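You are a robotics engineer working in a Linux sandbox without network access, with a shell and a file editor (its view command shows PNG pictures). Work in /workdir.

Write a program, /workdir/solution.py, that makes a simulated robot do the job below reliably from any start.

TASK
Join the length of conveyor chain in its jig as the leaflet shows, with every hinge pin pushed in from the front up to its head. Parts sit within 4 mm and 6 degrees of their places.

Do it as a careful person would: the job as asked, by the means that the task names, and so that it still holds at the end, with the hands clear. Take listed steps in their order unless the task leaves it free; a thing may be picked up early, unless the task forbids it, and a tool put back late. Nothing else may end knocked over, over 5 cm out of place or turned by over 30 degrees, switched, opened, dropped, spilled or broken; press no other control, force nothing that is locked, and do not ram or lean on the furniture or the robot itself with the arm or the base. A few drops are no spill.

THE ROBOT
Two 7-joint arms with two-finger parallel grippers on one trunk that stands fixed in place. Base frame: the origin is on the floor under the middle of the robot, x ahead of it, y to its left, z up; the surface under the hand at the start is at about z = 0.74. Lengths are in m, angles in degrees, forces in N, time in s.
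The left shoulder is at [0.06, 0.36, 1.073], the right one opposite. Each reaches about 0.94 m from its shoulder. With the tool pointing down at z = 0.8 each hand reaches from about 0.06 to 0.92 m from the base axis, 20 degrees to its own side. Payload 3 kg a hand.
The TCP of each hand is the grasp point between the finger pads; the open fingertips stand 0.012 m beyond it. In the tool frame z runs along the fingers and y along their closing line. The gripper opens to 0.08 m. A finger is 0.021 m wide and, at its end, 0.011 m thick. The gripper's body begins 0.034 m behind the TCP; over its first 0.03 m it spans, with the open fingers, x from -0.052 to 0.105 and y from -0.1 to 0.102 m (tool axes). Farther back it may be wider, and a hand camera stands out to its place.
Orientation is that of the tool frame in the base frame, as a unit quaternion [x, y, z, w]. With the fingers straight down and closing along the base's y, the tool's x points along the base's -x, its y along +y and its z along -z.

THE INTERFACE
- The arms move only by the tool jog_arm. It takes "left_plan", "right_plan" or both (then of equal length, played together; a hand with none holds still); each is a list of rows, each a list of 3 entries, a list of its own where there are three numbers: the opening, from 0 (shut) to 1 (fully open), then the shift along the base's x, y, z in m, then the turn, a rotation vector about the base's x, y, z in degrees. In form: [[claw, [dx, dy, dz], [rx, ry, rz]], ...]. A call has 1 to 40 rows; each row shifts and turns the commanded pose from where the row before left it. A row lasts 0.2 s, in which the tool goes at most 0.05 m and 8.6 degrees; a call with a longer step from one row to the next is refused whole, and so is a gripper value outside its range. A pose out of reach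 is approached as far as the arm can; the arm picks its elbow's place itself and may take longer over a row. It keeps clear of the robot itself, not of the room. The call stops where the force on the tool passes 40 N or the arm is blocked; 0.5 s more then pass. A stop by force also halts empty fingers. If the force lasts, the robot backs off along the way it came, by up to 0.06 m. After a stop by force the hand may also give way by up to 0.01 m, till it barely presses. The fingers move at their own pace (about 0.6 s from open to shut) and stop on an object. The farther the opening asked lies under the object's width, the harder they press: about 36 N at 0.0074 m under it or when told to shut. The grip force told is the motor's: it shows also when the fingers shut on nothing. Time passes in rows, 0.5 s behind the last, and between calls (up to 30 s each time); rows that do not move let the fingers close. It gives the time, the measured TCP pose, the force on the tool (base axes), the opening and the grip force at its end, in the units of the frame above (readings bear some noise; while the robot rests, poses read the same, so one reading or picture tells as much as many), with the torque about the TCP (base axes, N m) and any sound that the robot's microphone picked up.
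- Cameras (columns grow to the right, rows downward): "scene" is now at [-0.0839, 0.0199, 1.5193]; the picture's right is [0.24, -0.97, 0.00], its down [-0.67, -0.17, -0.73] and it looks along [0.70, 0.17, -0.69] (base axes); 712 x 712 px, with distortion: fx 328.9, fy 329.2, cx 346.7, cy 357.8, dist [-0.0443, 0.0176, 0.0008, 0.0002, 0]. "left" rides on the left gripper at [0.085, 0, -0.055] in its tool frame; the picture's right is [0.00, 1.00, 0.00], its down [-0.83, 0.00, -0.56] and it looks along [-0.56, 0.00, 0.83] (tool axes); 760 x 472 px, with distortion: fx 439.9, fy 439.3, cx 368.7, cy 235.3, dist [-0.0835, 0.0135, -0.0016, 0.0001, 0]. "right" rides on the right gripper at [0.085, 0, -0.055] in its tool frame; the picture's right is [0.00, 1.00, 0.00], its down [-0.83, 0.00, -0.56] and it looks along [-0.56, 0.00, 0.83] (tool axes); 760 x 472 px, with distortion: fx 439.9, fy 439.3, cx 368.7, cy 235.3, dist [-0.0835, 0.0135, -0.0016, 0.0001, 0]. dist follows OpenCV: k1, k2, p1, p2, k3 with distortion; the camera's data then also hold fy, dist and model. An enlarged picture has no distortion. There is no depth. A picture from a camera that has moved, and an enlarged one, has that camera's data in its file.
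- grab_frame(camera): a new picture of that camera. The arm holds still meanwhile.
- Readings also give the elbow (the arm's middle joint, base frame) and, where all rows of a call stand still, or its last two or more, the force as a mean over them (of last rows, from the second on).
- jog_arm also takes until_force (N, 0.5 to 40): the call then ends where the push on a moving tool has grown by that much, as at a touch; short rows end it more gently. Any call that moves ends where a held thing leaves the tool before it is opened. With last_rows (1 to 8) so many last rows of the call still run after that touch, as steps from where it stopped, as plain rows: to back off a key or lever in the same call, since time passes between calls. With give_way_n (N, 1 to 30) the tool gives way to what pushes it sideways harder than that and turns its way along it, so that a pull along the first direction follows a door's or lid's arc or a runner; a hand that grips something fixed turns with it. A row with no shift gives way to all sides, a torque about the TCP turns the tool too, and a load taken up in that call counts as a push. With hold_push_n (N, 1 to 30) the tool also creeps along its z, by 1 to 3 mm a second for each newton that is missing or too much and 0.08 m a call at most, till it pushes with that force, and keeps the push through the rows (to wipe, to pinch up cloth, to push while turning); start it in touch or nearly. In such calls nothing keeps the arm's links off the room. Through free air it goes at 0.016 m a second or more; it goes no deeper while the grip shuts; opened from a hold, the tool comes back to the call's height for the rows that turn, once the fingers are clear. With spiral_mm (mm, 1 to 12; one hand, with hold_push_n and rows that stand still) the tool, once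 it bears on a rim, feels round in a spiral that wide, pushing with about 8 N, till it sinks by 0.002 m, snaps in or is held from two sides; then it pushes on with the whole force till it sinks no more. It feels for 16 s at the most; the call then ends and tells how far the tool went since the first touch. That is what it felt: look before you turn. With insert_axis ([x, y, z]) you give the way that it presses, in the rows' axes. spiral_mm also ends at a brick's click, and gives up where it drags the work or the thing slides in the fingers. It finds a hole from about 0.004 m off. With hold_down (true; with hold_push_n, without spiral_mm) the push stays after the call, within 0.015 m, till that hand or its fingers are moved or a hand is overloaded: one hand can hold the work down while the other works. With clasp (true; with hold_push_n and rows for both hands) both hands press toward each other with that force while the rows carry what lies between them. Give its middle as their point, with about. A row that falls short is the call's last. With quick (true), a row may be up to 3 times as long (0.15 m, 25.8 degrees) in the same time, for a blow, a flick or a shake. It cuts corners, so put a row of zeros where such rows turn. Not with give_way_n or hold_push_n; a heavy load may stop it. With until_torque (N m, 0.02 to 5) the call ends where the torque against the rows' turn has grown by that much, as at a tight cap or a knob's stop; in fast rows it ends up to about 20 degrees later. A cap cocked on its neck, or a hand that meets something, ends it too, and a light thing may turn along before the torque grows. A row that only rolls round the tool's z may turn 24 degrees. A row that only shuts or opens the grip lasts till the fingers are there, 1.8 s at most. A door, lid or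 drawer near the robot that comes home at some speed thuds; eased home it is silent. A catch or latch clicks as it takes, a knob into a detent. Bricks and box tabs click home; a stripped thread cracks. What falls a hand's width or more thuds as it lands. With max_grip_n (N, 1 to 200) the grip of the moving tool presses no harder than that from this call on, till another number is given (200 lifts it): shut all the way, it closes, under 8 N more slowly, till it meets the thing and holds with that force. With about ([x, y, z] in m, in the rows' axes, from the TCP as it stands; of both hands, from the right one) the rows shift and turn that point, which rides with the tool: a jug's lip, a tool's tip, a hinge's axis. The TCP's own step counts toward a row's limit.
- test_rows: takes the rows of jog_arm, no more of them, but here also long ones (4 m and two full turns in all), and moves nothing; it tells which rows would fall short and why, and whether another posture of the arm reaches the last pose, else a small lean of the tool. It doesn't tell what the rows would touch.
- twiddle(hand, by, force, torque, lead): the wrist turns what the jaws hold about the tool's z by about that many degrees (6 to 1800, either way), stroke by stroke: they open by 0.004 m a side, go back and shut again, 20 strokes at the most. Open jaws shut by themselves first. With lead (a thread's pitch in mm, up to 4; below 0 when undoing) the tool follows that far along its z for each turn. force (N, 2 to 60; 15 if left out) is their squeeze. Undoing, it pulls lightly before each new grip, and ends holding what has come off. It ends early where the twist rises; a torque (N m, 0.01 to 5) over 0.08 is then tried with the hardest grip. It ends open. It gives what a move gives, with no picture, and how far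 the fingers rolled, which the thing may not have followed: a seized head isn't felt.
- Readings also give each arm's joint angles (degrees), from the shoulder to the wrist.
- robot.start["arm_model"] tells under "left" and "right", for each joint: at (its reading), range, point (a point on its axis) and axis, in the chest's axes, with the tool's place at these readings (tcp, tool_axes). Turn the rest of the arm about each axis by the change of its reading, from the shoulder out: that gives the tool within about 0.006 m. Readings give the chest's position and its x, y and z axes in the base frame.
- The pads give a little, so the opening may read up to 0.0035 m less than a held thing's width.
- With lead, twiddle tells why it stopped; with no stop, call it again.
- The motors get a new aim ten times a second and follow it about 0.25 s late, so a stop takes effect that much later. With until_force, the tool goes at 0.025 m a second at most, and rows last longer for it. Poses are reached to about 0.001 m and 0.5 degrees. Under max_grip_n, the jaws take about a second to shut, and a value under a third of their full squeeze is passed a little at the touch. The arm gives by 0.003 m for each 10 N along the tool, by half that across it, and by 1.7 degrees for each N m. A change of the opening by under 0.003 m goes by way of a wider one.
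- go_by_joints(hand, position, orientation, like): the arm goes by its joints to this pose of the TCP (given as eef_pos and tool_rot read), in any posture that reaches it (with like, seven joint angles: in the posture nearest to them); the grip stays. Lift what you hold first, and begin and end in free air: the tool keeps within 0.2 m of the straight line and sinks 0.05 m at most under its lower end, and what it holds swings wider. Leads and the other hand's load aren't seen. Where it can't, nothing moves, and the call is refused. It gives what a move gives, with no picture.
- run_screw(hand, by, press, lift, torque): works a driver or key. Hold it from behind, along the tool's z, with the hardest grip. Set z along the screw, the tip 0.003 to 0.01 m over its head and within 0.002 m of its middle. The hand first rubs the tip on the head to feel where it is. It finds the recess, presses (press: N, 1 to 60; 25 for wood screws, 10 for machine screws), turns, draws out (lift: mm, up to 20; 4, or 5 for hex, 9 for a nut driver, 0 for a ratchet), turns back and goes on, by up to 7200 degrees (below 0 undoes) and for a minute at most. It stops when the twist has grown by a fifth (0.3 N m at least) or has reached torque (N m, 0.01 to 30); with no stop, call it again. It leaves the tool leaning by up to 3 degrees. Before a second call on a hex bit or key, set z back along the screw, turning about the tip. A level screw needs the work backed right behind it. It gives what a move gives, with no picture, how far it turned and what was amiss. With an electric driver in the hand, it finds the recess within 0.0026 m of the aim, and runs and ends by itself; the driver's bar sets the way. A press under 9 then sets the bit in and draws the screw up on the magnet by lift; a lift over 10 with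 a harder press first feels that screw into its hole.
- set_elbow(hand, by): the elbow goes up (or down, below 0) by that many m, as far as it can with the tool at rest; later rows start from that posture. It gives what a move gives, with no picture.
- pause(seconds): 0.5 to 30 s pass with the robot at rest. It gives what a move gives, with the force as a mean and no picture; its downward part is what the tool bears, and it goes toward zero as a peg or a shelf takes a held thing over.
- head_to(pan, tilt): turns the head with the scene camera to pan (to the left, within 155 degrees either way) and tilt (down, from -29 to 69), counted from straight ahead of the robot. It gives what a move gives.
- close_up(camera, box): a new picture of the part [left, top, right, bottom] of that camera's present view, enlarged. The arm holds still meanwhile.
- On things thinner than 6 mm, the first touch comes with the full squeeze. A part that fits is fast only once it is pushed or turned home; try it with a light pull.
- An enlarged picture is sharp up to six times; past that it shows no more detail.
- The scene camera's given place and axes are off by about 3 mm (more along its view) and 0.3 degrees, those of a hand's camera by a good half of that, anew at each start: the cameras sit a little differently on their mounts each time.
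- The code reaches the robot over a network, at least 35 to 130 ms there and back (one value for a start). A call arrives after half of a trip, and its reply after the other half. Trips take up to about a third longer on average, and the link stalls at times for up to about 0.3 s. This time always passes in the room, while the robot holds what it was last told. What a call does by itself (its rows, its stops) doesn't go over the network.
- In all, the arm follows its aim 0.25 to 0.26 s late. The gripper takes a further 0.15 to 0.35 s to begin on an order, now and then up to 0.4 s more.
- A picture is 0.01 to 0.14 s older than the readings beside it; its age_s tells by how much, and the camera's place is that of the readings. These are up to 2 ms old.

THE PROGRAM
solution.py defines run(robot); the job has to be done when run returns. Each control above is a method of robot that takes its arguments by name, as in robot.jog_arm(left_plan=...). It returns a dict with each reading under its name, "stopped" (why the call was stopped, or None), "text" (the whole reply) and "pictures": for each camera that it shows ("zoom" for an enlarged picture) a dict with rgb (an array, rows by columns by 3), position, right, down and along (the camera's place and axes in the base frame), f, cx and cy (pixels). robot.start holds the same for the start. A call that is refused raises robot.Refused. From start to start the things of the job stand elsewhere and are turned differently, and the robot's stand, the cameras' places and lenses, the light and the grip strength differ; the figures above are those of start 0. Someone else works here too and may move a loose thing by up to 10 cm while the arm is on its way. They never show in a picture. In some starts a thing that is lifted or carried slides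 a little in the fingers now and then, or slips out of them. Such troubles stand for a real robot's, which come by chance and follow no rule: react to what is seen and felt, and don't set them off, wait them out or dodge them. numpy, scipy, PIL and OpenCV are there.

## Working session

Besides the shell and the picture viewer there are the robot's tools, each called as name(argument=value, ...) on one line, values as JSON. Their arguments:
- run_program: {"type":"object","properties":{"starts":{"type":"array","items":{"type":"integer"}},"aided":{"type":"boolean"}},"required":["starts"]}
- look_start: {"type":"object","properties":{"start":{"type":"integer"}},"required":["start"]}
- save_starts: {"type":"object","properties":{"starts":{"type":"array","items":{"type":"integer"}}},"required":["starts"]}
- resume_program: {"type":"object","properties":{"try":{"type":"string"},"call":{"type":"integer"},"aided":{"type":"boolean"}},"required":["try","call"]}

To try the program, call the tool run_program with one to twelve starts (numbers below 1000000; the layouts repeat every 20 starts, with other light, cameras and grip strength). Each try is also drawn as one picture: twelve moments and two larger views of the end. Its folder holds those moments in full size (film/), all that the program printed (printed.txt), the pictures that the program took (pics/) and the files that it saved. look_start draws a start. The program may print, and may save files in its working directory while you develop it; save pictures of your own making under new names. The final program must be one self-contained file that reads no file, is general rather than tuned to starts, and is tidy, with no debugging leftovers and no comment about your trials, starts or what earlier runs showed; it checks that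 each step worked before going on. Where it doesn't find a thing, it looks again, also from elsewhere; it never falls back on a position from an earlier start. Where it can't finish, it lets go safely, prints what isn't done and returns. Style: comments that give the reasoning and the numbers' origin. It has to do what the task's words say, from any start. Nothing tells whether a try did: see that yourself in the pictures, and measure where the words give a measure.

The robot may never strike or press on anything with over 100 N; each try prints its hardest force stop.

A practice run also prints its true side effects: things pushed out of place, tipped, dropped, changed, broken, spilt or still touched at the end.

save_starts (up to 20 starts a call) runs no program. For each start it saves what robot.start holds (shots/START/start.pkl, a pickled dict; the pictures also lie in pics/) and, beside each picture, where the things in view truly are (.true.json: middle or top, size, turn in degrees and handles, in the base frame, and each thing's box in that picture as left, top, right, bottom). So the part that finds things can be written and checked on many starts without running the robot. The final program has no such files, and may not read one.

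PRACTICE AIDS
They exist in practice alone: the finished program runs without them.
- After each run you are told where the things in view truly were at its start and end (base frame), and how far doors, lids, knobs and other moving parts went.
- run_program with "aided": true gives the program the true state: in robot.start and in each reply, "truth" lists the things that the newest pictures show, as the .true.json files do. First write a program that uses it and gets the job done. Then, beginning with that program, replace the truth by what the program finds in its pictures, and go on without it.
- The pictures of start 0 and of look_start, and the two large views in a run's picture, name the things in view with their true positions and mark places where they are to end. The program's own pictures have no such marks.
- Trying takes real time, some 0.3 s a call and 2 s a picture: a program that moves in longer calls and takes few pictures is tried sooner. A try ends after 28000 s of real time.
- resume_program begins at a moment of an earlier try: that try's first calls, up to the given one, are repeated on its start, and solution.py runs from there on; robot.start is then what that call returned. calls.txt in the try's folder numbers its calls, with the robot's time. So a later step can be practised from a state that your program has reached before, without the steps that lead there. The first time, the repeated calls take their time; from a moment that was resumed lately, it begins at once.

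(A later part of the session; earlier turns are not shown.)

View /workdir/runs/015_start1/film.png

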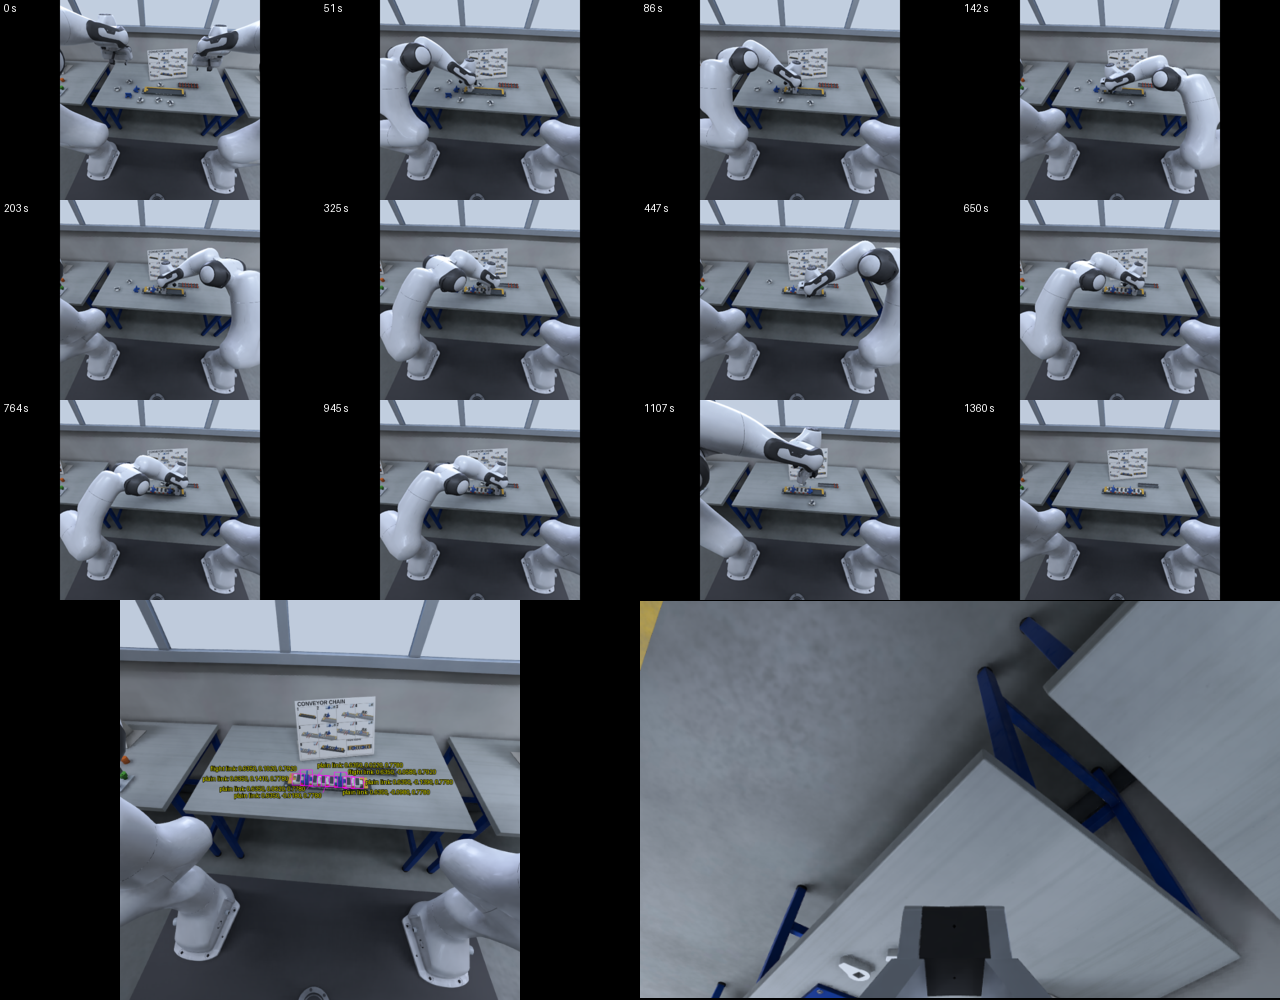

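```bash
cd /workdir && ls && wc -l src/*.py && cat src/p1_geometry.py
```

```text
__pycache__
dev
pics
runs
shots
solution.py
src
start0
  230 src/p1_geometry.py
  139 src/p2_vision.py
  162 src/p2b_find.py
  173 src/p3_robot.py
  719 src/p4_job.py
 1423 total
import collections
import contextlib
import functools
import itertools

import cv2
import numpy as np
from scipy.spatial import ConvexHull
from scipy.spatial.transform import Rotation

inv, norm = np.linalg.inv, np.linalg.norm


# ------------------------------------------------------------------------------------------------
# Poses: 4 x 4 matrices, in mm and degrees
# ------------------------------------------------------------------------------------------------

def pose(place=(0, 0, 0), axes=np.eye(3)):
    T = np.eye(4)
    T[:3, :3], T[:3, 3] = axes, place
    return T


def shift(x=0.0, y=0.0, z=0.0):
    return pose((x, y, z))


def turn(x=0.0, y=0.0, z=0.0):
    return pose(axes=Rotation.from_rotvec([x, y, z], degrees=True).as_matrix())


def nudge(six):
    return shift(*six[:3]) @ turn(*six[3:])


def rotvec(T):
    return Rotation.from_matrix(T[:3, :3]).as_rotvec(degrees=True)


def offset(A, B):
    """B as seen from A: shift and rotation vector."""
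    T = inv(A) @ B
    return np.r_[T[:3, 3], rotvec(T)]


def apply(T, points):
    return np.asarray(points, float) @ T[:3, :3].T + T[:3, 3]


def heading(vector):
    return np.degrees(np.arctan2(vector[1], vector[0]))


def wrap(angle):
    return (angle + 180) % 360 - 180


def unit(vectors):
    return vectors / np.maximum(norm(vectors, axis=-1, keepdims=True), 1e-12)


def apart(A, B):
    """Distance of two poses as seen from above."""
    return norm(A[:2, 3] - B[:2, 3])


def upright(T):
    """The pose with its tilt taken out."""
    return shift(*T[:3, 3]) @ turn(z=heading(T[:, 0]))


DOWN = turn(y=180)      # fingers straight down, closing along y, the camera's side toward -x


# ------------------------------------------------------------------------------------------------
# Shapes
# ------------------------------------------------------------------------------------------------

class Solid:
    """A convex body. Parts are lists of these, both to match pictures and to keep clear."""

    def __init__(self, points, bevel=0.0):
        self.points, self.bevel = np.asarray(points, float), bevel
        hull = ConvexHull(self.points)
        faces = hull.equations
        self.planes = np.unique(faces.round(6), axis=0)
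        edges = []
        for i, (corners, neighbours) in enumerate(zip(hull.simplices, hull.neighbors)):
            for k, j in enumerate(neighbours):
                if j > i and faces[i, :3] @ faces[j, :3] < 0.9999:
                    edges.append([*self.points[np.delete(corners, k)], faces[i, :3], faces[j, :3]])
        self.edges = np.array(edges)
        self.skin = np.unique(np.concatenate([np.linspace(a, b, int(norm(b - a) // 8) + 2)
                                              for a, b in self.edges[:, :2]]).round(1), axis=0)

    def distance(self, points):
        """How far the points lie outside (never more than they do); below 0 inside."""
        return (points @ self.planes[:, :3].T + self.planes[:, 3]).max(-1)

    def hides(self, points, eye):
        """Whether the body lies between each point and the eye."""
        height = points @ self.planes[:, :3].T + self.planes[:, 3]
        slope = (eye - points) @ self.planes[:, :3].T
        crossing = -height / np.where(np.abs(slope) < 1e-9, 1e-9, slope)
        enters = np.where(slope < 0, crossing, 0).max(1)
        leaves = np.where(slope >= 0, crossing, 1).min(1)
        return np.maximum(enters, 0) < np.minimum(leaves, 1)

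    def outline(self, eye, step):
        """Samples of the edges that show from the eye: points, directions along and outward, and
        whether the edge is on the silhouette."""
        a, b, n1, n2 = self.edges.transpose(1, 0, 2)
        front1, front2 = ((eye - a) * n1).sum(1) > 0, ((eye - a) * n2).sum(1) > 0
        bend = (n1 * n2).sum(1)
        sharp, rim = bend < 0.8, front1 ^ front2
        shown = np.flatnonzero(rim | (sharp & front1))
        counts = np.maximum(1, norm(b - a, axis=1)[shown] // step).astype(int)
        e = np.repeat(shown, counts)
        share = np.concatenate([(np.arange(n) + 0.5) / n for n in counts])
        points, along = a[e] + (b - a)[e] * share[:, None], unit((b - a)[e])
        mitre = (n1 + n2)[e]
        across = unit(np.cross(along, eye - points))
        across *= np.sign((across * mitre).sum(1))[:, None]
        outward = np.where(rim[e, None], across, unit(mitre))
        # A rounded edge shows a little inside the sharp corner.
        points += self.bevel * sharp[e, None] * (outward - mitre / (1 + bend[e, None]))
        return points, along, outward, rim[e]


def box(x, y, z, bevel=0.0):
    return Solid(list(itertools.product(x, y, z)), bevel)


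def lug(side, y):
    """A hinge lug: round about its hole, flat where it joins the link's body."""
    arc = np.radians(np.linspace(-90, 90, 13))
    profile = [(PITCH / 2 + 7.4 * np.cos(a), AXIS_Z + 7.45 * np.sin(a)) for a in arc] + [(11.9, 0), (11.9, 14.9)]
    return Solid([(side * x, v, z) for x, z in profile for v in y], 0.4)


def turned(profile, bevel=0.0):
    """A round body about the y axis, from (y, radius) pairs."""
    arc = np.radians(np.arange(0, 360, 15))
    return Solid([(r * np.cos(a), y, r * np.sin(a)) for y, r in profile for a in arc], bevel)


class Part:
    """What a thing looks like: its solids and the colour that sets it off."""

    def __init__(self, colour, solids):
        self.colour, self.solids = colour, solids
        self.points = np.concatenate([s.points for s in solids])


# All sizes were measured in close-ups from several sides.
# Link: origin under its middle, +x toward the tongue, the fork at -x, the hinge holes along y.
PITCH, AXIS_Z, LINK_WIDTH = 40.0, 7.5, 56.0
LINK_BODY = [box((-11.9, 11.9), (-27.9, 27.9), (0, 14.9), 0.4),
             lug(1, (-13.4, 13.4)), lug(-1, (13.9, 27.9)), lug(-1, (-27.9, -13.9))]
PLAIN = Part('white', LINK_BODY + [box((-9.05, 9.05), (-23.9, 23.9), (14.9, 16.75), 0.4)])
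FLIGHT = Part('blue', LINK_BODY + [box((-2.85, 2.85), (-27.65, 27.65), (14.9, 44.0), 0.4)])

# Pin: origin under its head, +y toward the tip.
PIN_LENGTH, HEAD_LENGTH, HEAD_WIDTH = 54.8, 8.6, 10.8
PIN = Part('red', [turned([(-HEAD_LENGTH, HEAD_WIDTH / 2), (0, HEAD_WIDTH / 2)], 0.5),
                   turned([(0, 2.9), (50.3, 2.9), (PIN_LENGTH, 1.5)])])

# Jig: origin on the bed in the corner of the back rail and the left stop, +x along the chain, +y back.
JIG_LENGTH, BED_HEIGHT, RAIL_HEIGHT = 339.7, 30.0, 6.0
JIG = Part('yellow', [box((-21.2, 358.9), (0, 12.2), (0, 5.3), 0.5),
                      box((-21.2, 0), (-56.3, -0.3), (0, 5.1), 0.5),
                      box((0, 14.8), (-40.3, -16.6), (0, 5.4), 0.5),
                      box((JIG_LENGTH, 358.9), (-56.3, -0.3), (0, 5.1), 0.5)])

JIG_BODY = [box((-22, 360), (-56.5, 12.5), (-BED_HEIGHT, 0)), box((-47, 385), (-58, 14), (-BED_HEIGHT, -21)), *JIG.solids]
LINK_PLACES = [shift(28 + PITCH * i, -28.3) for i in range(8)]
FORK_HOLE = shift(-PITCH / 2, -LINK_WIDTH / 2, AXIS_Z)      # a pin that is home, seen from the link

# Leaflet: an A3 sheet on a stand. Origin under the middle of its front edge, +y back.
LEAFLET_LEAN, LEAFLET_ROWS = 26.8, (10, 94, 178, 262)
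# It is found to about 10 mm, so the body to keep clear of is that much larger.
LEAFLET = [Solid([(x, y, z) for x in (-222, 222) for y, z in ((-12, 0), (134, 290), (205, 0))])]

# The hand, in the tool frame, as the scene camera shows it and with about 2 mm to spare:
# its body, the box on its back, the camera on its stalk, and the wrist.
CAMERA = pose((85, 0, -55), np.array([[0, 1, 0], [-0.828, 0, -0.561], [-0.561, 0, 0.828]]).T)
HAND = [Solid([(i * x, j * y, z) for x, y, z in ((21, 102, -33), (24, 105, -45), (34, 107, -105))
               for i in (1, -1) for j in (1, -1)]),
        box((-55, -20), (-19, 19), (-80, -38)),
        Solid([(x, y, z) for x, z in ((95, -42), (111, -64), (90, -82), (30, -102), (30, -82), (76, -55))
               for y in (-15, 15)]),
        box((-80, 80), (-80, 80), (-300, -105))]
FINGERTIP = 12.0


@functools.lru_cache(maxsize=None)
def fingers(opening, margin=0.0):
    sections = [(FINGERTIP + margin, 9.5, 12), (-4, 10.5, 13.5), (-22, 11, 26), (-34, 11, 27)]
    return [Solid([(x, side * (opening / 2 + y), z) for z, half, thick in part
                   for x in (-half - margin, half + margin) for y in (-margin, thick + margin)])
            for side in (1, -1) for part in (sections[:2], sections[1:])]


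class Line:
    """A single edge that always shows; it stands in for a solid."""

    def __init__(self, start, end, outward):
        self.points, self.outward = np.linspace(start, end, 12), np.tile(outward, (12, 1))

    def outline(self, eye, step):
        return self.points, unit(np.gradient(self.points, axis=0)), self.outward, np.ones(12, bool)

    def hides(self, points, eye):
        return np.zeros(len(points), bool)


# The end and the outer side of each black fingertip when the hand is open: the mean of 80 cameras' pictures.
RUBBER_TIPS = Part('black', [line for side in (1, -1) for line in (
    Line((9.4, side * 42, 9.55), (9.4, side * 47.5, 9.55), (0, 0, 1)),
    Line((9.4, side * 49.3, 8), (9.4, side * 49.3, -3), (0, side, 0)))])


def gap(bodies, others):
    """About the least distance between two lists of (pose, solids); below 0 if they overlap."""
    least = np.inf
    for (A, first), (B, second) in itertools.product(bodies, others):
        for T, skins, solids in ((inv(B) @ A, first, second), (inv(A) @ B, second, first)):
            points = apply(T, np.concatenate([s.skin for s in skins]))
            least = min(least, *(s.distance(points).min() for s in solids))
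    return least
```

```bash
cd /workdir && cat src/p2_vision.py src/p2b_find.py
```

```text
# ------------------------------------------------------------------------------------------------
# Pictures: the outline of a part's model is laid on the edges that a picture shows
# ------------------------------------------------------------------------------------------------

def camera_pose(picture):
    u, _, v = np.linalg.svd(np.array([picture['right'], picture['down'], picture['along']]).T)
    return pose(np.array(picture['position']) * 1000, u @ v)


class View:
    """An undistorted picture, its camera's pose and the things known to stand in its way."""

    def __init__(self, picture, T, blockers=()):
        self.pose, self.blockers = T, list(blockers)
        self.focus, self.centre = picture['f'], np.array([picture['cx'], picture['cy']])
        self.size = np.array(picture['rgb'].shape[1::-1])
        self.rgb = cv2.GaussianBlur(picture['rgb'].astype(np.float32), (0, 0), 0.8)
        # Table, bed and plain links are all grey, so the median pixel shows the colour cast.
        sample = self.rgb[::6, ::6].reshape(-1, 3) + 1
        self.rgb /= np.median(sample / sample.mean(1, keepdims=True), axis=0)
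        self.rgb *= 150 / max(np.percentile(sample.mean(1), 85), 30)
        self.planes = {}

    def plane(self, colour):
        """One grey-scale picture in which things of that colour are bright."""
        if colour not in self.planes:
            weights = {'white': (1 / 3,) * 3, 'black': (-1 / 3,) * 3, 'yellow': (0.5, 0.5, -1),
                       'red': (1, -0.5, -0.5), 'blue': (-0.5, -0.5, 1)}[colour]
            self.planes[colour] = self.rgb @ np.array(weights, np.float32)
        return self.planes[colour]

    def project(self, points):
        q = (points - self.pose[:3, 3]) @ self.pose[:3, :3]
        return self.centre + self.focus * q[..., :2] / np.maximum(q[..., 2:], 1)

    def inside(self, pixels, margin=2):
        return ((pixels > margin) & (pixels < self.size - 1 - margin)).all(-1)

    def at_height(self, pixels, z):
        """Where the rays through these pixels cross a level plane."""
        flat = (np.asarray(pixels, float) - self.centre) / self.focus
        rays = np.concatenate([flat, np.ones_like(flat[..., :1])], -1) @ self.pose[:3, :3].T
        return self.pose[:3, 3] + rays * ((z - self.pose[2, 3]) / np.minimum(rays[..., 2:], -1e-3))

    def sample(self, image, pixels):
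        grid = pixels.reshape(len(pixels), -1, 2).astype(np.float32)
        values = cv2.remap(image, grid[..., 0], grid[..., 1], cv2.INTER_LINEAR, borderMode=cv2.BORDER_REPLICATE)
        return values.reshape(pixels.shape[:-1] + image.shape[2:])

    def hidden(self, points, others=()):
        """Which points (base frame) lie behind a blocker or behind one of the other (pose, solids)."""
        covered = np.zeros(len(points), bool)
        for T, solids in self.blockers + list(others):
            local, eye = apply(inv(T), points), apply(inv(T), self.pose[:3, 3])
            for solid in solids:
                covered |= solid.hides(local, eye)
        return covered


class Edges:
    """For each visible sample of a part's outline, the nearest clear edge within `reach` mm."""

    def __init__(self, view, part, T, reach, others=()):
        self.view = view
        eye = apply(inv(T), view.pose[:3, 3])
        points, along, outward, rim = map(np.concatenate, zip(*[s.outline(eye, 1.5) for s in part.solids]))
        pixels = view.project(apply(T, points))
        # Just outside a rounded edge, so that a solid doesn't hide its own outline.
        keep = view.inside(pixels) & ~view.hidden(apply(T, points + 0.7 * outward), [(T, part.solids), *others])
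        if part.colour in ('yellow', 'red'):        # their inner edges are too faint to trust
            keep &= rim
        points, along, outward, rim, pixels = points[keep], along[keep], outward[keep], rim[keep], pixels[keep]
        self.expected = len(points)
        self.points, self.pixels, self.normals, self.scale = points, pixels, pixels, np.zeros(0)
        if not self.expected:
            return
        tangent = unit(view.project(apply(T, points + 0.1 * along)) - pixels)
        normal = tangent[:, ::-1] * [1, -1]
        normal *= np.where(((view.project(apply(T, points + 0.1 * outward)) - pixels) * normal).sum(1) < 0, -1, 1)[:, None]
        scale = view.focus / norm(eye - points, axis=1)                     # pixels per mm
        span = int(max(2, reach * np.median(scale))) + 1
        steps = np.arange(-span - 2, span + 3)
        grid = (pixels[:, None, None] + steps[:, None, None] * normal[:, None, None]
                + np.array([-2, 0, 2])[:, None] * tangent[:, None, None])
        fall = self.fall(part.colour, grid)
        if part.colour == 'white':                  # lit or shaded, it may be brighter or darker than the table
            fall = np.abs(fall)
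        elif part.colour == 'blue':
            fall = np.where(rim[:, None], np.maximum(fall, 0), 0) + np.abs(self.fall('white', grid)) / 2
        before, middle, after = fall[:, :-2], fall[:, 1:-1], fall[:, 2:]
        strength = np.where((middle >= before) & (middle > after) & (middle > 1.0), middle, 0)
        best = (np.sqrt(strength) * np.exp(-(steps[2:-2] / span) ** 2)).argmax(1)
        before, middle, after, strength = (a[np.arange(len(best)), best] for a in (before, middle, after, strength))
        found = steps[2:-2][best] + 0.5 * (before - after) / np.minimum(before - 2 * middle + after, -1e-6)
        good = strength > 0
        self.points, self.normals, self.scale = points[good], normal[good], scale[good]
        self.pixels = (pixels + found[:, None] * normal)[good]

    def fall(self, colour, grid):
        profile = self.view.sample(self.view.plane(colour), grid).mean(2)
        return (profile[:, :-2] - profile[:, 2:]) / 2

    def misses(self, T):
        """How far (mm) the model's outline lies from each edge."""
        return ((self.view.project(apply(T, self.points)) - self.pixels) * self.normals).sum(1) / self.scale


def robust_step(misses, x, spread, width):
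    """Gauss-Newton on the misses; those beyond `width` count less, and x stays within about `spread`."""
    for _ in range(3):
        r = misses(x)
        slopes = np.array([(misses(x + dx) - r) / 0.01 for dx in 0.01 * np.eye(len(x))]).T
        # An edge is found to 0.1 mm, but neighbouring samples err alike, so each counts as good to 1 mm only.
        weight = 1 / (1 + (r / width) ** 2) ** 2
        x = x - np.linalg.solve(slopes.T @ (slopes * weight[:, None]) + np.diag(1 / spread ** 2),
                                slopes.T @ (weight * r) + x / spread ** 2)
    return x


def fit(view, part, guess, spread, reaches=(3, 2, 1.2, 0.7), others=()):
    """The part's pose near the guess, and the share of its visible outline that lies on an edge.
    `spread` is how far off the guess may be, along and about the part's own axes."""
    x, spread = np.zeros(6), np.array(spread, float)
    for reach in reaches:
        for _ in range(3):
            edges = Edges(view, part, guess @ nudge(x), reach, others)
            if edges.expected < 12 or not len(edges.points):
                return guess, 0.0
            before, x = x, robust_step(lambda x: edges.misses(guess @ nudge(x)), x, spread, reach / 2.5)
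            if norm(x - before) < reach / 4:
                break
    T = guess @ nudge(x)
    return T, (np.abs(edges.misses(T)) < np.maximum(0.3, 0.7 / edges.scale)).sum() / edges.expected


def best_fit(view, part, guesses, spread, reaches=(3, 2, 1.2, 0.7), others=()):
    return max((fit(view, part, guess, spread, reaches, others) for guess in guesses), key=lambda found: found[1])


# ------------------------------------------------------------------------------------------------
# Finding things in a picture of any camera
# ------------------------------------------------------------------------------------------------

class Thing:
    def __init__(self, part, T, match=1.0):
        self.part, self.pose, self.match = part, T, match

    @property
    def middle(self):
        return apply(self.pose, (self.part.points.min(0) + self.part.points.max(0)) / 2)

    @property
    def body(self):
        return self.pose, self.part.solids


def blobs(mask, smallest=12):
    """The outlines of the mask's patches."""
    contours = cv2.findContours(mask.astype(np.uint8), cv2.RETR_CCOMP, cv2.CHAIN_APPROX_NONE)[0]
    return [c[:, 0] for c in contours if -cv2.contourArea(c, oriented=True) >= smallest]


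def coloured(view, colour, share):
    """Where the colour makes up that share of the brightness; shade doesn't change this much."""
    return view.plane(colour) > share * view.rgb.max(2) + 4


def rectangle(view, outline, z):
    """The level rectangle at height z that looks like the outline: pose (x is the long side), length, width."""
    (x, y), (length, width), angle = cv2.minAreaRect(view.at_height(outline, z)[:, :2].astype(np.float32))
    if width > length:
        length, width, angle = width, length, angle + 90
    return shift(x, y, z) @ turn(z=angle), length, width


def grain(view, point):
    """Millimetres per pixel there."""
    return norm(view.pose[:3, 3] - point) / view.focus


def distinct(things, gap):
    kept = []
    for thing in sorted(things, key=lambda t: -t.match):
        if all(norm(thing.middle - other.middle) > gap for other in kept):
            kept.append(thing)
    return kept


def find_jig(view, table):
    """The yellow rail and stops. One end is enough, since an arm may hide the other."""
    found = []
    for outline in blobs(coloured(view, 'yellow', 0.22), 40):
        T, length, width = rectangle(view, outline, table + BED_HEIGHT + RAIL_HEIGHT)
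        if not (150 < length < 410 and 50 < width < 95 and 200 < norm(T[:2, 3]) < 1200):
            continue
        if T[:2, 1] @ T[:2, 3] < 0:         # the rail is on the side away from the robot
            T = T @ turn(z=180)
        guesses = [T @ shift(x, width / 2 - 12, -RAIL_HEIGHT) for x in (21 - length / 2, length / 2 - 357)]
        found.append(Thing(JIG, *best_fit(view, JIG, guesses, (8, 8, 5, 0.1, 0.1, 3), (10, 6, 3))))
    found = distinct(found, 0)
    return found[0].pose if found and found[0].match > 0.4 else None


def refine(view, part, guesses, others=()):
    """The best fit for a thing that rests on something level, with a search as wide as the view is coarse."""
    blur = grain(view, guesses[0][:3, 3])
    spread = (6, 6, 0.15, 0.15, 0.01, 8) if part is PIN else (6, 6, 1.5, 0.3, 0.3, 8)
    T, _ = best_fit(view, part, guesses, spread, (3 + 2 * blur, 2 + blur), others)
    return Thing(part, *fit(view, part, T, spread, (1.2 + blur, 0.6 + blur), others))


def find_plain(view, z, wanted):
    """Plain links that lie upright on the height z, by the dark pad inside their white rim."""
    grey = view.plane('white')
    size = int(30 / grain(view, view.at_height(view.size / 2, z))) | 1         # wider than the pad
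    darkness = grey / (cv2.morphologyEx(grey, cv2.MORPH_CLOSE, np.ones((size, size), np.uint8)) + 1)
    pads = []
    for level in (0.45, 0.58, 0.7):
        for outline in blobs(darkness < level):
            T, length, width = rectangle(view, outline, z + 16)
            area = cv2.contourArea(view.at_height(outline, z + 16)[:, :2].astype(np.float32))
            if 41 < length < 54 and 13 < width < 23 and area > 0.78 * length * width and wanted(T):
                pads.append(Thing(PLAIN, T @ shift(z=-16), area / length / width))
    return [refine(view, PLAIN, [pad.pose @ turn(z=90), pad.pose @ turn(z=-90)]) for pad in distinct(pads, 20)]


def silhouette(view, part, T, corner, shape):
    image = np.zeros(shape, np.uint8)
    for solid in part.solids:
        hull = cv2.convexHull(((view.project(apply(T, solid.points)) - corner) * 8).astype(np.int32))
        cv2.fillConvexPoly(image, hull, 1, shift=3)
    return image


def match_silhouette(view, part, outline, z, rests):
    """Tries each way of resting at every heading on the patch. Gives (overlap, pose), the best first."""
    margin = np.ptp(outline, axis=0).max() // 3
    corner = outline.min(0) - margin
    shape = tuple((outline.max(0) + margin - corner)[::-1])
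    patch = cv2.fillPoly(np.zeros(shape, np.uint8), [outline - corner], 1)

    def middle(image):
        m = cv2.moments(image, True)
        return view.at_height(corner + np.array([m['m10'], m['m01']]) / max(m['m00'], 1), z + 12) * [1, 1, 0]

    goal, results = middle(patch), []
    for rest, angle in itertools.product(rests, range(0, 360, 10)):
        T = shift(*goal[:2], z) @ turn(z=angle) @ rest
        T = shift(*goal - middle(silhouette(view, part, T, corner, shape))) @ T
        image = silhouette(view, part, T, corner, shape)
        results.append(((image & patch).sum() / (image | patch).sum(), T))
    return sorted(results, key=lambda result: -result[0])


def find_flights(view, z, wanted):
    """Flight links on the height z, by their blue silhouette."""
    found = []
    for outline in blobs(coloured(view, 'blue', 0.25), 60):
        T, length, width = rectangle(view, outline, z + 12)
        if 45 < length < 125 and 30 < width < 90 and wanted(T):
            results = match_silhouette(view, FLIGHT, outline, z, [np.eye(4)])
            if results[0][0] > 0.72:
                found.append(refine(view, FLIGHT, [T for _, T in results[:4]]))
    return found


def find_pins(view, z, droop, wanted):
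    """Pins whose head's middle is at the height z, with the tip that many degrees lower."""
    found = []
    for outline in blobs(coloured(view, 'red', 0.3)):
        T, length, width = rectangle(view, outline, z)
        if 55 < length < 80 and 7 < width < 21 and wanted(T):
            # The enclosing rectangle leans on one side of the head, so take the patch's own axis.
            points = view.at_height(outline, z)
            T = shift(*T[:3, 3]) @ turn(z=heading(np.linalg.svd(points - points.mean(0), full_matrices=False)[2][0]))
            heads = [T @ turn(z=angle) @ shift(y=(HEAD_LENGTH - PIN_LENGTH) / 2) for angle in (90, -90)]
            found.append(refine(view, PIN, [head @ turn(x=-droop) for head in heads]))
    return found


def find_leaflet(view, jig):
    """The leaflet's stand behind the jig, by the ruled lines between its panels."""
    across, up = np.linspace(-200, 200, 25), np.linspace(12, 260, 16)
    lines = [(x, 0, s) for x in across for s in LEAFLET_ROWS] + [(x, 0, s) for s in up for x in (-200, -100, 200)]
    lines += [(x, 0, s) for s in up for x in ((0, 100) if s > LEAFLET_ROWS[1] else (50, 50))]
    lines = apply(turn(x=-LEAFLET_LEAN), lines)
    grey = view.plane('white')
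    ink = np.clip(cv2.morphologyEx(grey, cv2.MORPH_BLACKHAT, np.ones((5, 5), np.uint8)) - 3, 0, 12)
    best, score = jig @ shift(JIG_LENGTH / 2, 220, -BED_HEIGHT), 0
    for span, step, turns in ((180, 6, np.arange(-30, 31, 2.0)), (8, 2, np.arange(-2, 2.1, 0.5))):
        smooth = cv2.GaussianBlur(ink, (0, 0), 0.5 * step / grain(view, best[:3, 3]))
        places = apply(best, list(itertools.product(*[np.arange(-span, span + 1, step)] * 2, [0])))
        tried = []
        for angle in turns:
            axes = (best @ turn(z=angle))[:3, :3]
            scores = view.sample(smooth, view.project(places[:, None] + lines @ axes.T)).mean(1)
            tried.append((scores.max(), pose(places[scores.argmax()], axes)))
        score, best = max(tried, key=lambda t: t[0])
    return best
```

```bash
cd /workdir && cat src/p3_robot.py
```

```text
# ------------------------------------------------------------------------------------------------
# The robot
# ------------------------------------------------------------------------------------------------

class Trouble(Exception):
    """A step didn't work; the table has to be looked at again."""


class Rig:
    """The robot and its newest readings."""

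    def __init__(self, robot):
        self.robot, self.readings = robot, dict(robot.start)
        self.lenses = robot.start['pictures']
        self.scene_camera = camera_pose(self.lenses['scene'])
        self.scene_error = np.eye(4)

    def call(self, name, **arguments):
        try:
            reply = getattr(self.robot, name)(**arguments)
        except self.robot.Refused as refusal:
            raise Trouble(f'{name} was refused: {refusal}') from None
        self.readings.update(reply)
        return reply

    def close_up(self, name, camera, points):
        """An undistorted picture that takes in these points (None: all that the camera sees)."""
        lens = self.lenses[name]
        size = np.array(lens['rgb'].shape[1::-1])
        low, high = np.zeros(2), size
        if points is not None:
            q = apply(inv(camera), points)
            flat = np.clip(q[:, :2] / np.maximum(q[:, 2:], 1), -1.2, 1.2)
            r2 = (flat ** 2).sum(1, keepdims=True)
            pixels = flat * (1 + lens['dist'][0] * r2 + lens['dist'][1] * r2 ** 2) * lens['f'] + [lens['cx'], lens['cy']]
            low = np.clip(pixels.min(0) - 8, 0, size - 60)
            high = np.clip(pixels.max(0) + 8, low + 60, size)
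        return self.call('close_up', camera=name, box=[int(v) for v in (*low, *high)])['pictures']['zoom']

    def look(self, points=None):
        picture = self.close_up('scene', self.scene_camera, points)
        self.scene_camera = camera_pose(picture)
        return View(picture, self.scene_error @ self.scene_camera)


class Arm:
    # From the arm model: the wrist's middle lies 207 mm behind the TCP and 88 mm toward the shoulder,
    # and at most 718 mm from the shoulder. The last joint ends at -209 and 119; the elbow's swing takes up to 14.
    WRIST_BACK, WRIST_IN, STRETCH, ROLLS = 207, 88, 718, (-195, 105)

    def __init__(self, rig, name):
        self.rig, self.name = rig, name
        self.shoulder = (np.array(rig.readings['chest position']) + rig.readings['arm_model'][name]['point'][0]) * 1000
        self.side = 1 if name == 'left' else -1     # the two arms count their joints in opposite senses
        self.camera, self.jig = CAMERA, None        # both are measured by Job.calibrate
        self.aim = self.pose                        # rows count from the commanded pose, not from the measured one
        self.opening = 80.0
        self.parked = False

    def read(self, key):
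        return self.rig.readings[f'{self.name}_{key}']

    @property
    def pose(self):
        axes = Rotation.from_quat(self.read('tool_rot')).as_matrix()
        return pose(np.array(self.read('eef_pos')) * 1000, axes)

    @property
    def width(self):
        return self.read('width') * 1000

    @property
    def twisted(self):
        """Whether the elbow has wandered far to the side."""
        return abs(self.read('joint angles')[2]) > 55

    def look(self, points=None):
        """The camera's place is taken from the tool's reading, so that seeing and moving share one frame."""
        picture = self.rig.close_up(self.name, self.pose @ self.camera, points)
        return View(picture, self.pose @ self.camera, [(self.pose, fingers(round(self.width), 1.5))])

    def roll(self, T):
        """About what the last joint reads at that pose: the hand's heading less the arm's."""
        angle = self.side * (heading(T[:, 1]) - 90 - heading(T[:3, 3] - self.shoulder))
        return (angle + 225) % 360 - 225

    def spare_reach(self, T):
        """By how many mm the arm could reach farther; below 0 if it can't take the pose."""
        flange = T[:3, 3] - self.WRIST_BACK * T[:3, 2] - self.shoulder
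        wrist = flange - self.WRIST_IN * unit(flange - (flange @ T[:3, 2]) * T[:3, 2])
        return self.STRETCH - norm(wrist) if self.ROLLS[0] < self.roll(T) < self.ROLLS[1] else -1

    def path(self, start, goal, step):
        """Poses on the straight way, turning the way round that the last joint allows."""
        way = goal[:3, 3] - start[:3, 3]
        spin = wrap(heading(goal[:, 1]) - heading(start[:, 1]))
        if abs(spin) > 20:
            swing = wrap(heading(goal[:3, 3] - self.shoulder) - heading(start[:3, 3] - self.shoulder))
            spin += 360 * round((self.side * (self.roll(goal) - self.roll(start)) + swing - spin) / 360)
        tilt = rotvec(turn(z=-spin) @ goal @ inv(start))
        count = int(max(norm(way) / step, (abs(spin) + norm(tilt)) / 8)) + 1        # a row turns 8.6 at most
        return [pose(start[:3, 3] + s * way, (turn(z=s * spin) @ turn(*s * tilt) @ start)[:3, :3])
                for s in np.arange(1, count + 1) / count]

    def jog(self, poses, **options):
        """Runs through the poses, one row each. Gives why it stopped short, or None."""
        self.parked = False
        for first in range(0, len(poses), 40):
            told = [self.aim] + poses[first:first + 40]
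            rows = [[self.opening / 80, ((B[:3, 3] - A[:3, 3]) / 1000).tolist(), rotvec(B @ inv(A)).tolist()]
                    for A, B in zip(told, told[1:])]
            reply = self.rig.call('jog_arm', **{f'{self.name}_plan': rows}, **options)
            self.aim = told[-1]
            if reply['stopped'] or 'out of reach' in reply['text']:
                self.aim = self.pose
                return reply['stopped'] or 'out of reach'
        return None

    def move(self, *goals, step=35.0):
        """A move through free air. A row of rest at each corner keeps the arm from cutting it, and two at the end
        let it settle: a picture is up to 0.14 s older than the readings."""
        poses = [self.aim]
        for goal in goals:
            if np.abs(offset(poses[-1], goal)).max() > 0.05:
                poses += self.path(poses[-1], goal, step) + [goal]
        stopped = self.jog(poses[1:] + poses[-1:]) if len(poses) > 1 else None
        if stopped:
            raise Trouble(f'the {self.name} arm stopped: {stopped}')

    def swing(self, goal):
        """A long move high in the air. Straight moves past the shoulder let the elbow wander off to the side,
        so this goes by the joints, into the posture with the elbow up."""
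        like = [-self.side * heading(goal[:3, 3] - self.shoulder), 10, 0, 115, 0, 60, self.roll(goal)]
        try:
            self.rig.call('go_by_joints', hand=self.name, position=(goal[:3, 3] / 1000).tolist(),
                          orientation=Rotation.from_matrix(goal[:3, :3]).as_quat().tolist(), like=like)
        except Trouble:
            self.move(goal, step=45)
        self.aim, self.parked = self.pose, False

    def creep(self, goal, force, step):
        """Goes toward the goal until the push has grown by `force` N. True if it touched."""
        poses = self.path(self.aim, goal, step)
        line = [self.aim] + self.path(self.aim, goal, 0.1)
        stopped = self.jog(poses, until_force=force)
        if stopped and 'as much as was asked' not in stopped:
            raise Trouble(f'the {self.name} arm stopped: {stopped}')
        if stopped:         # the commanded pose stays on the line, as far along as the tool got
            here = self.pose[:3, 3]
            self.aim = min(line, key=lambda T: norm(T[:3, 3] - here))
        return bool(stopped)

    def feel(self, way, force, step):
        return self.creep(shift(*way) @ self.aim, force, step)

    def settle(self, goal, within, step=5.0, axes=np.eye(3)):
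        """Friction in the joints leaves the tool up to 1 mm and 0.5 degrees off, so correct until it reads
        close enough along the given axes. True if it touched something on the way."""
        for _ in range(5):
            if self.creep(goal, 6, step):
                return True
            error, twist = axes.T @ axes @ (goal[:3, 3] - self.pose[:3, 3]), rotvec(goal @ inv(self.pose))
            if norm(error) < within and norm(twist) < 0.6:
                break
            self.aim = pose(self.aim[:3, 3] - 0.6 * error, (turn(*-0.6 * twist * (norm(twist) >= 0.6)) @ self.aim)[:3, :3])
        return False

    def grip(self, opening):
        self.opening = opening
        self.jog([self.aim])
        return self.width
```

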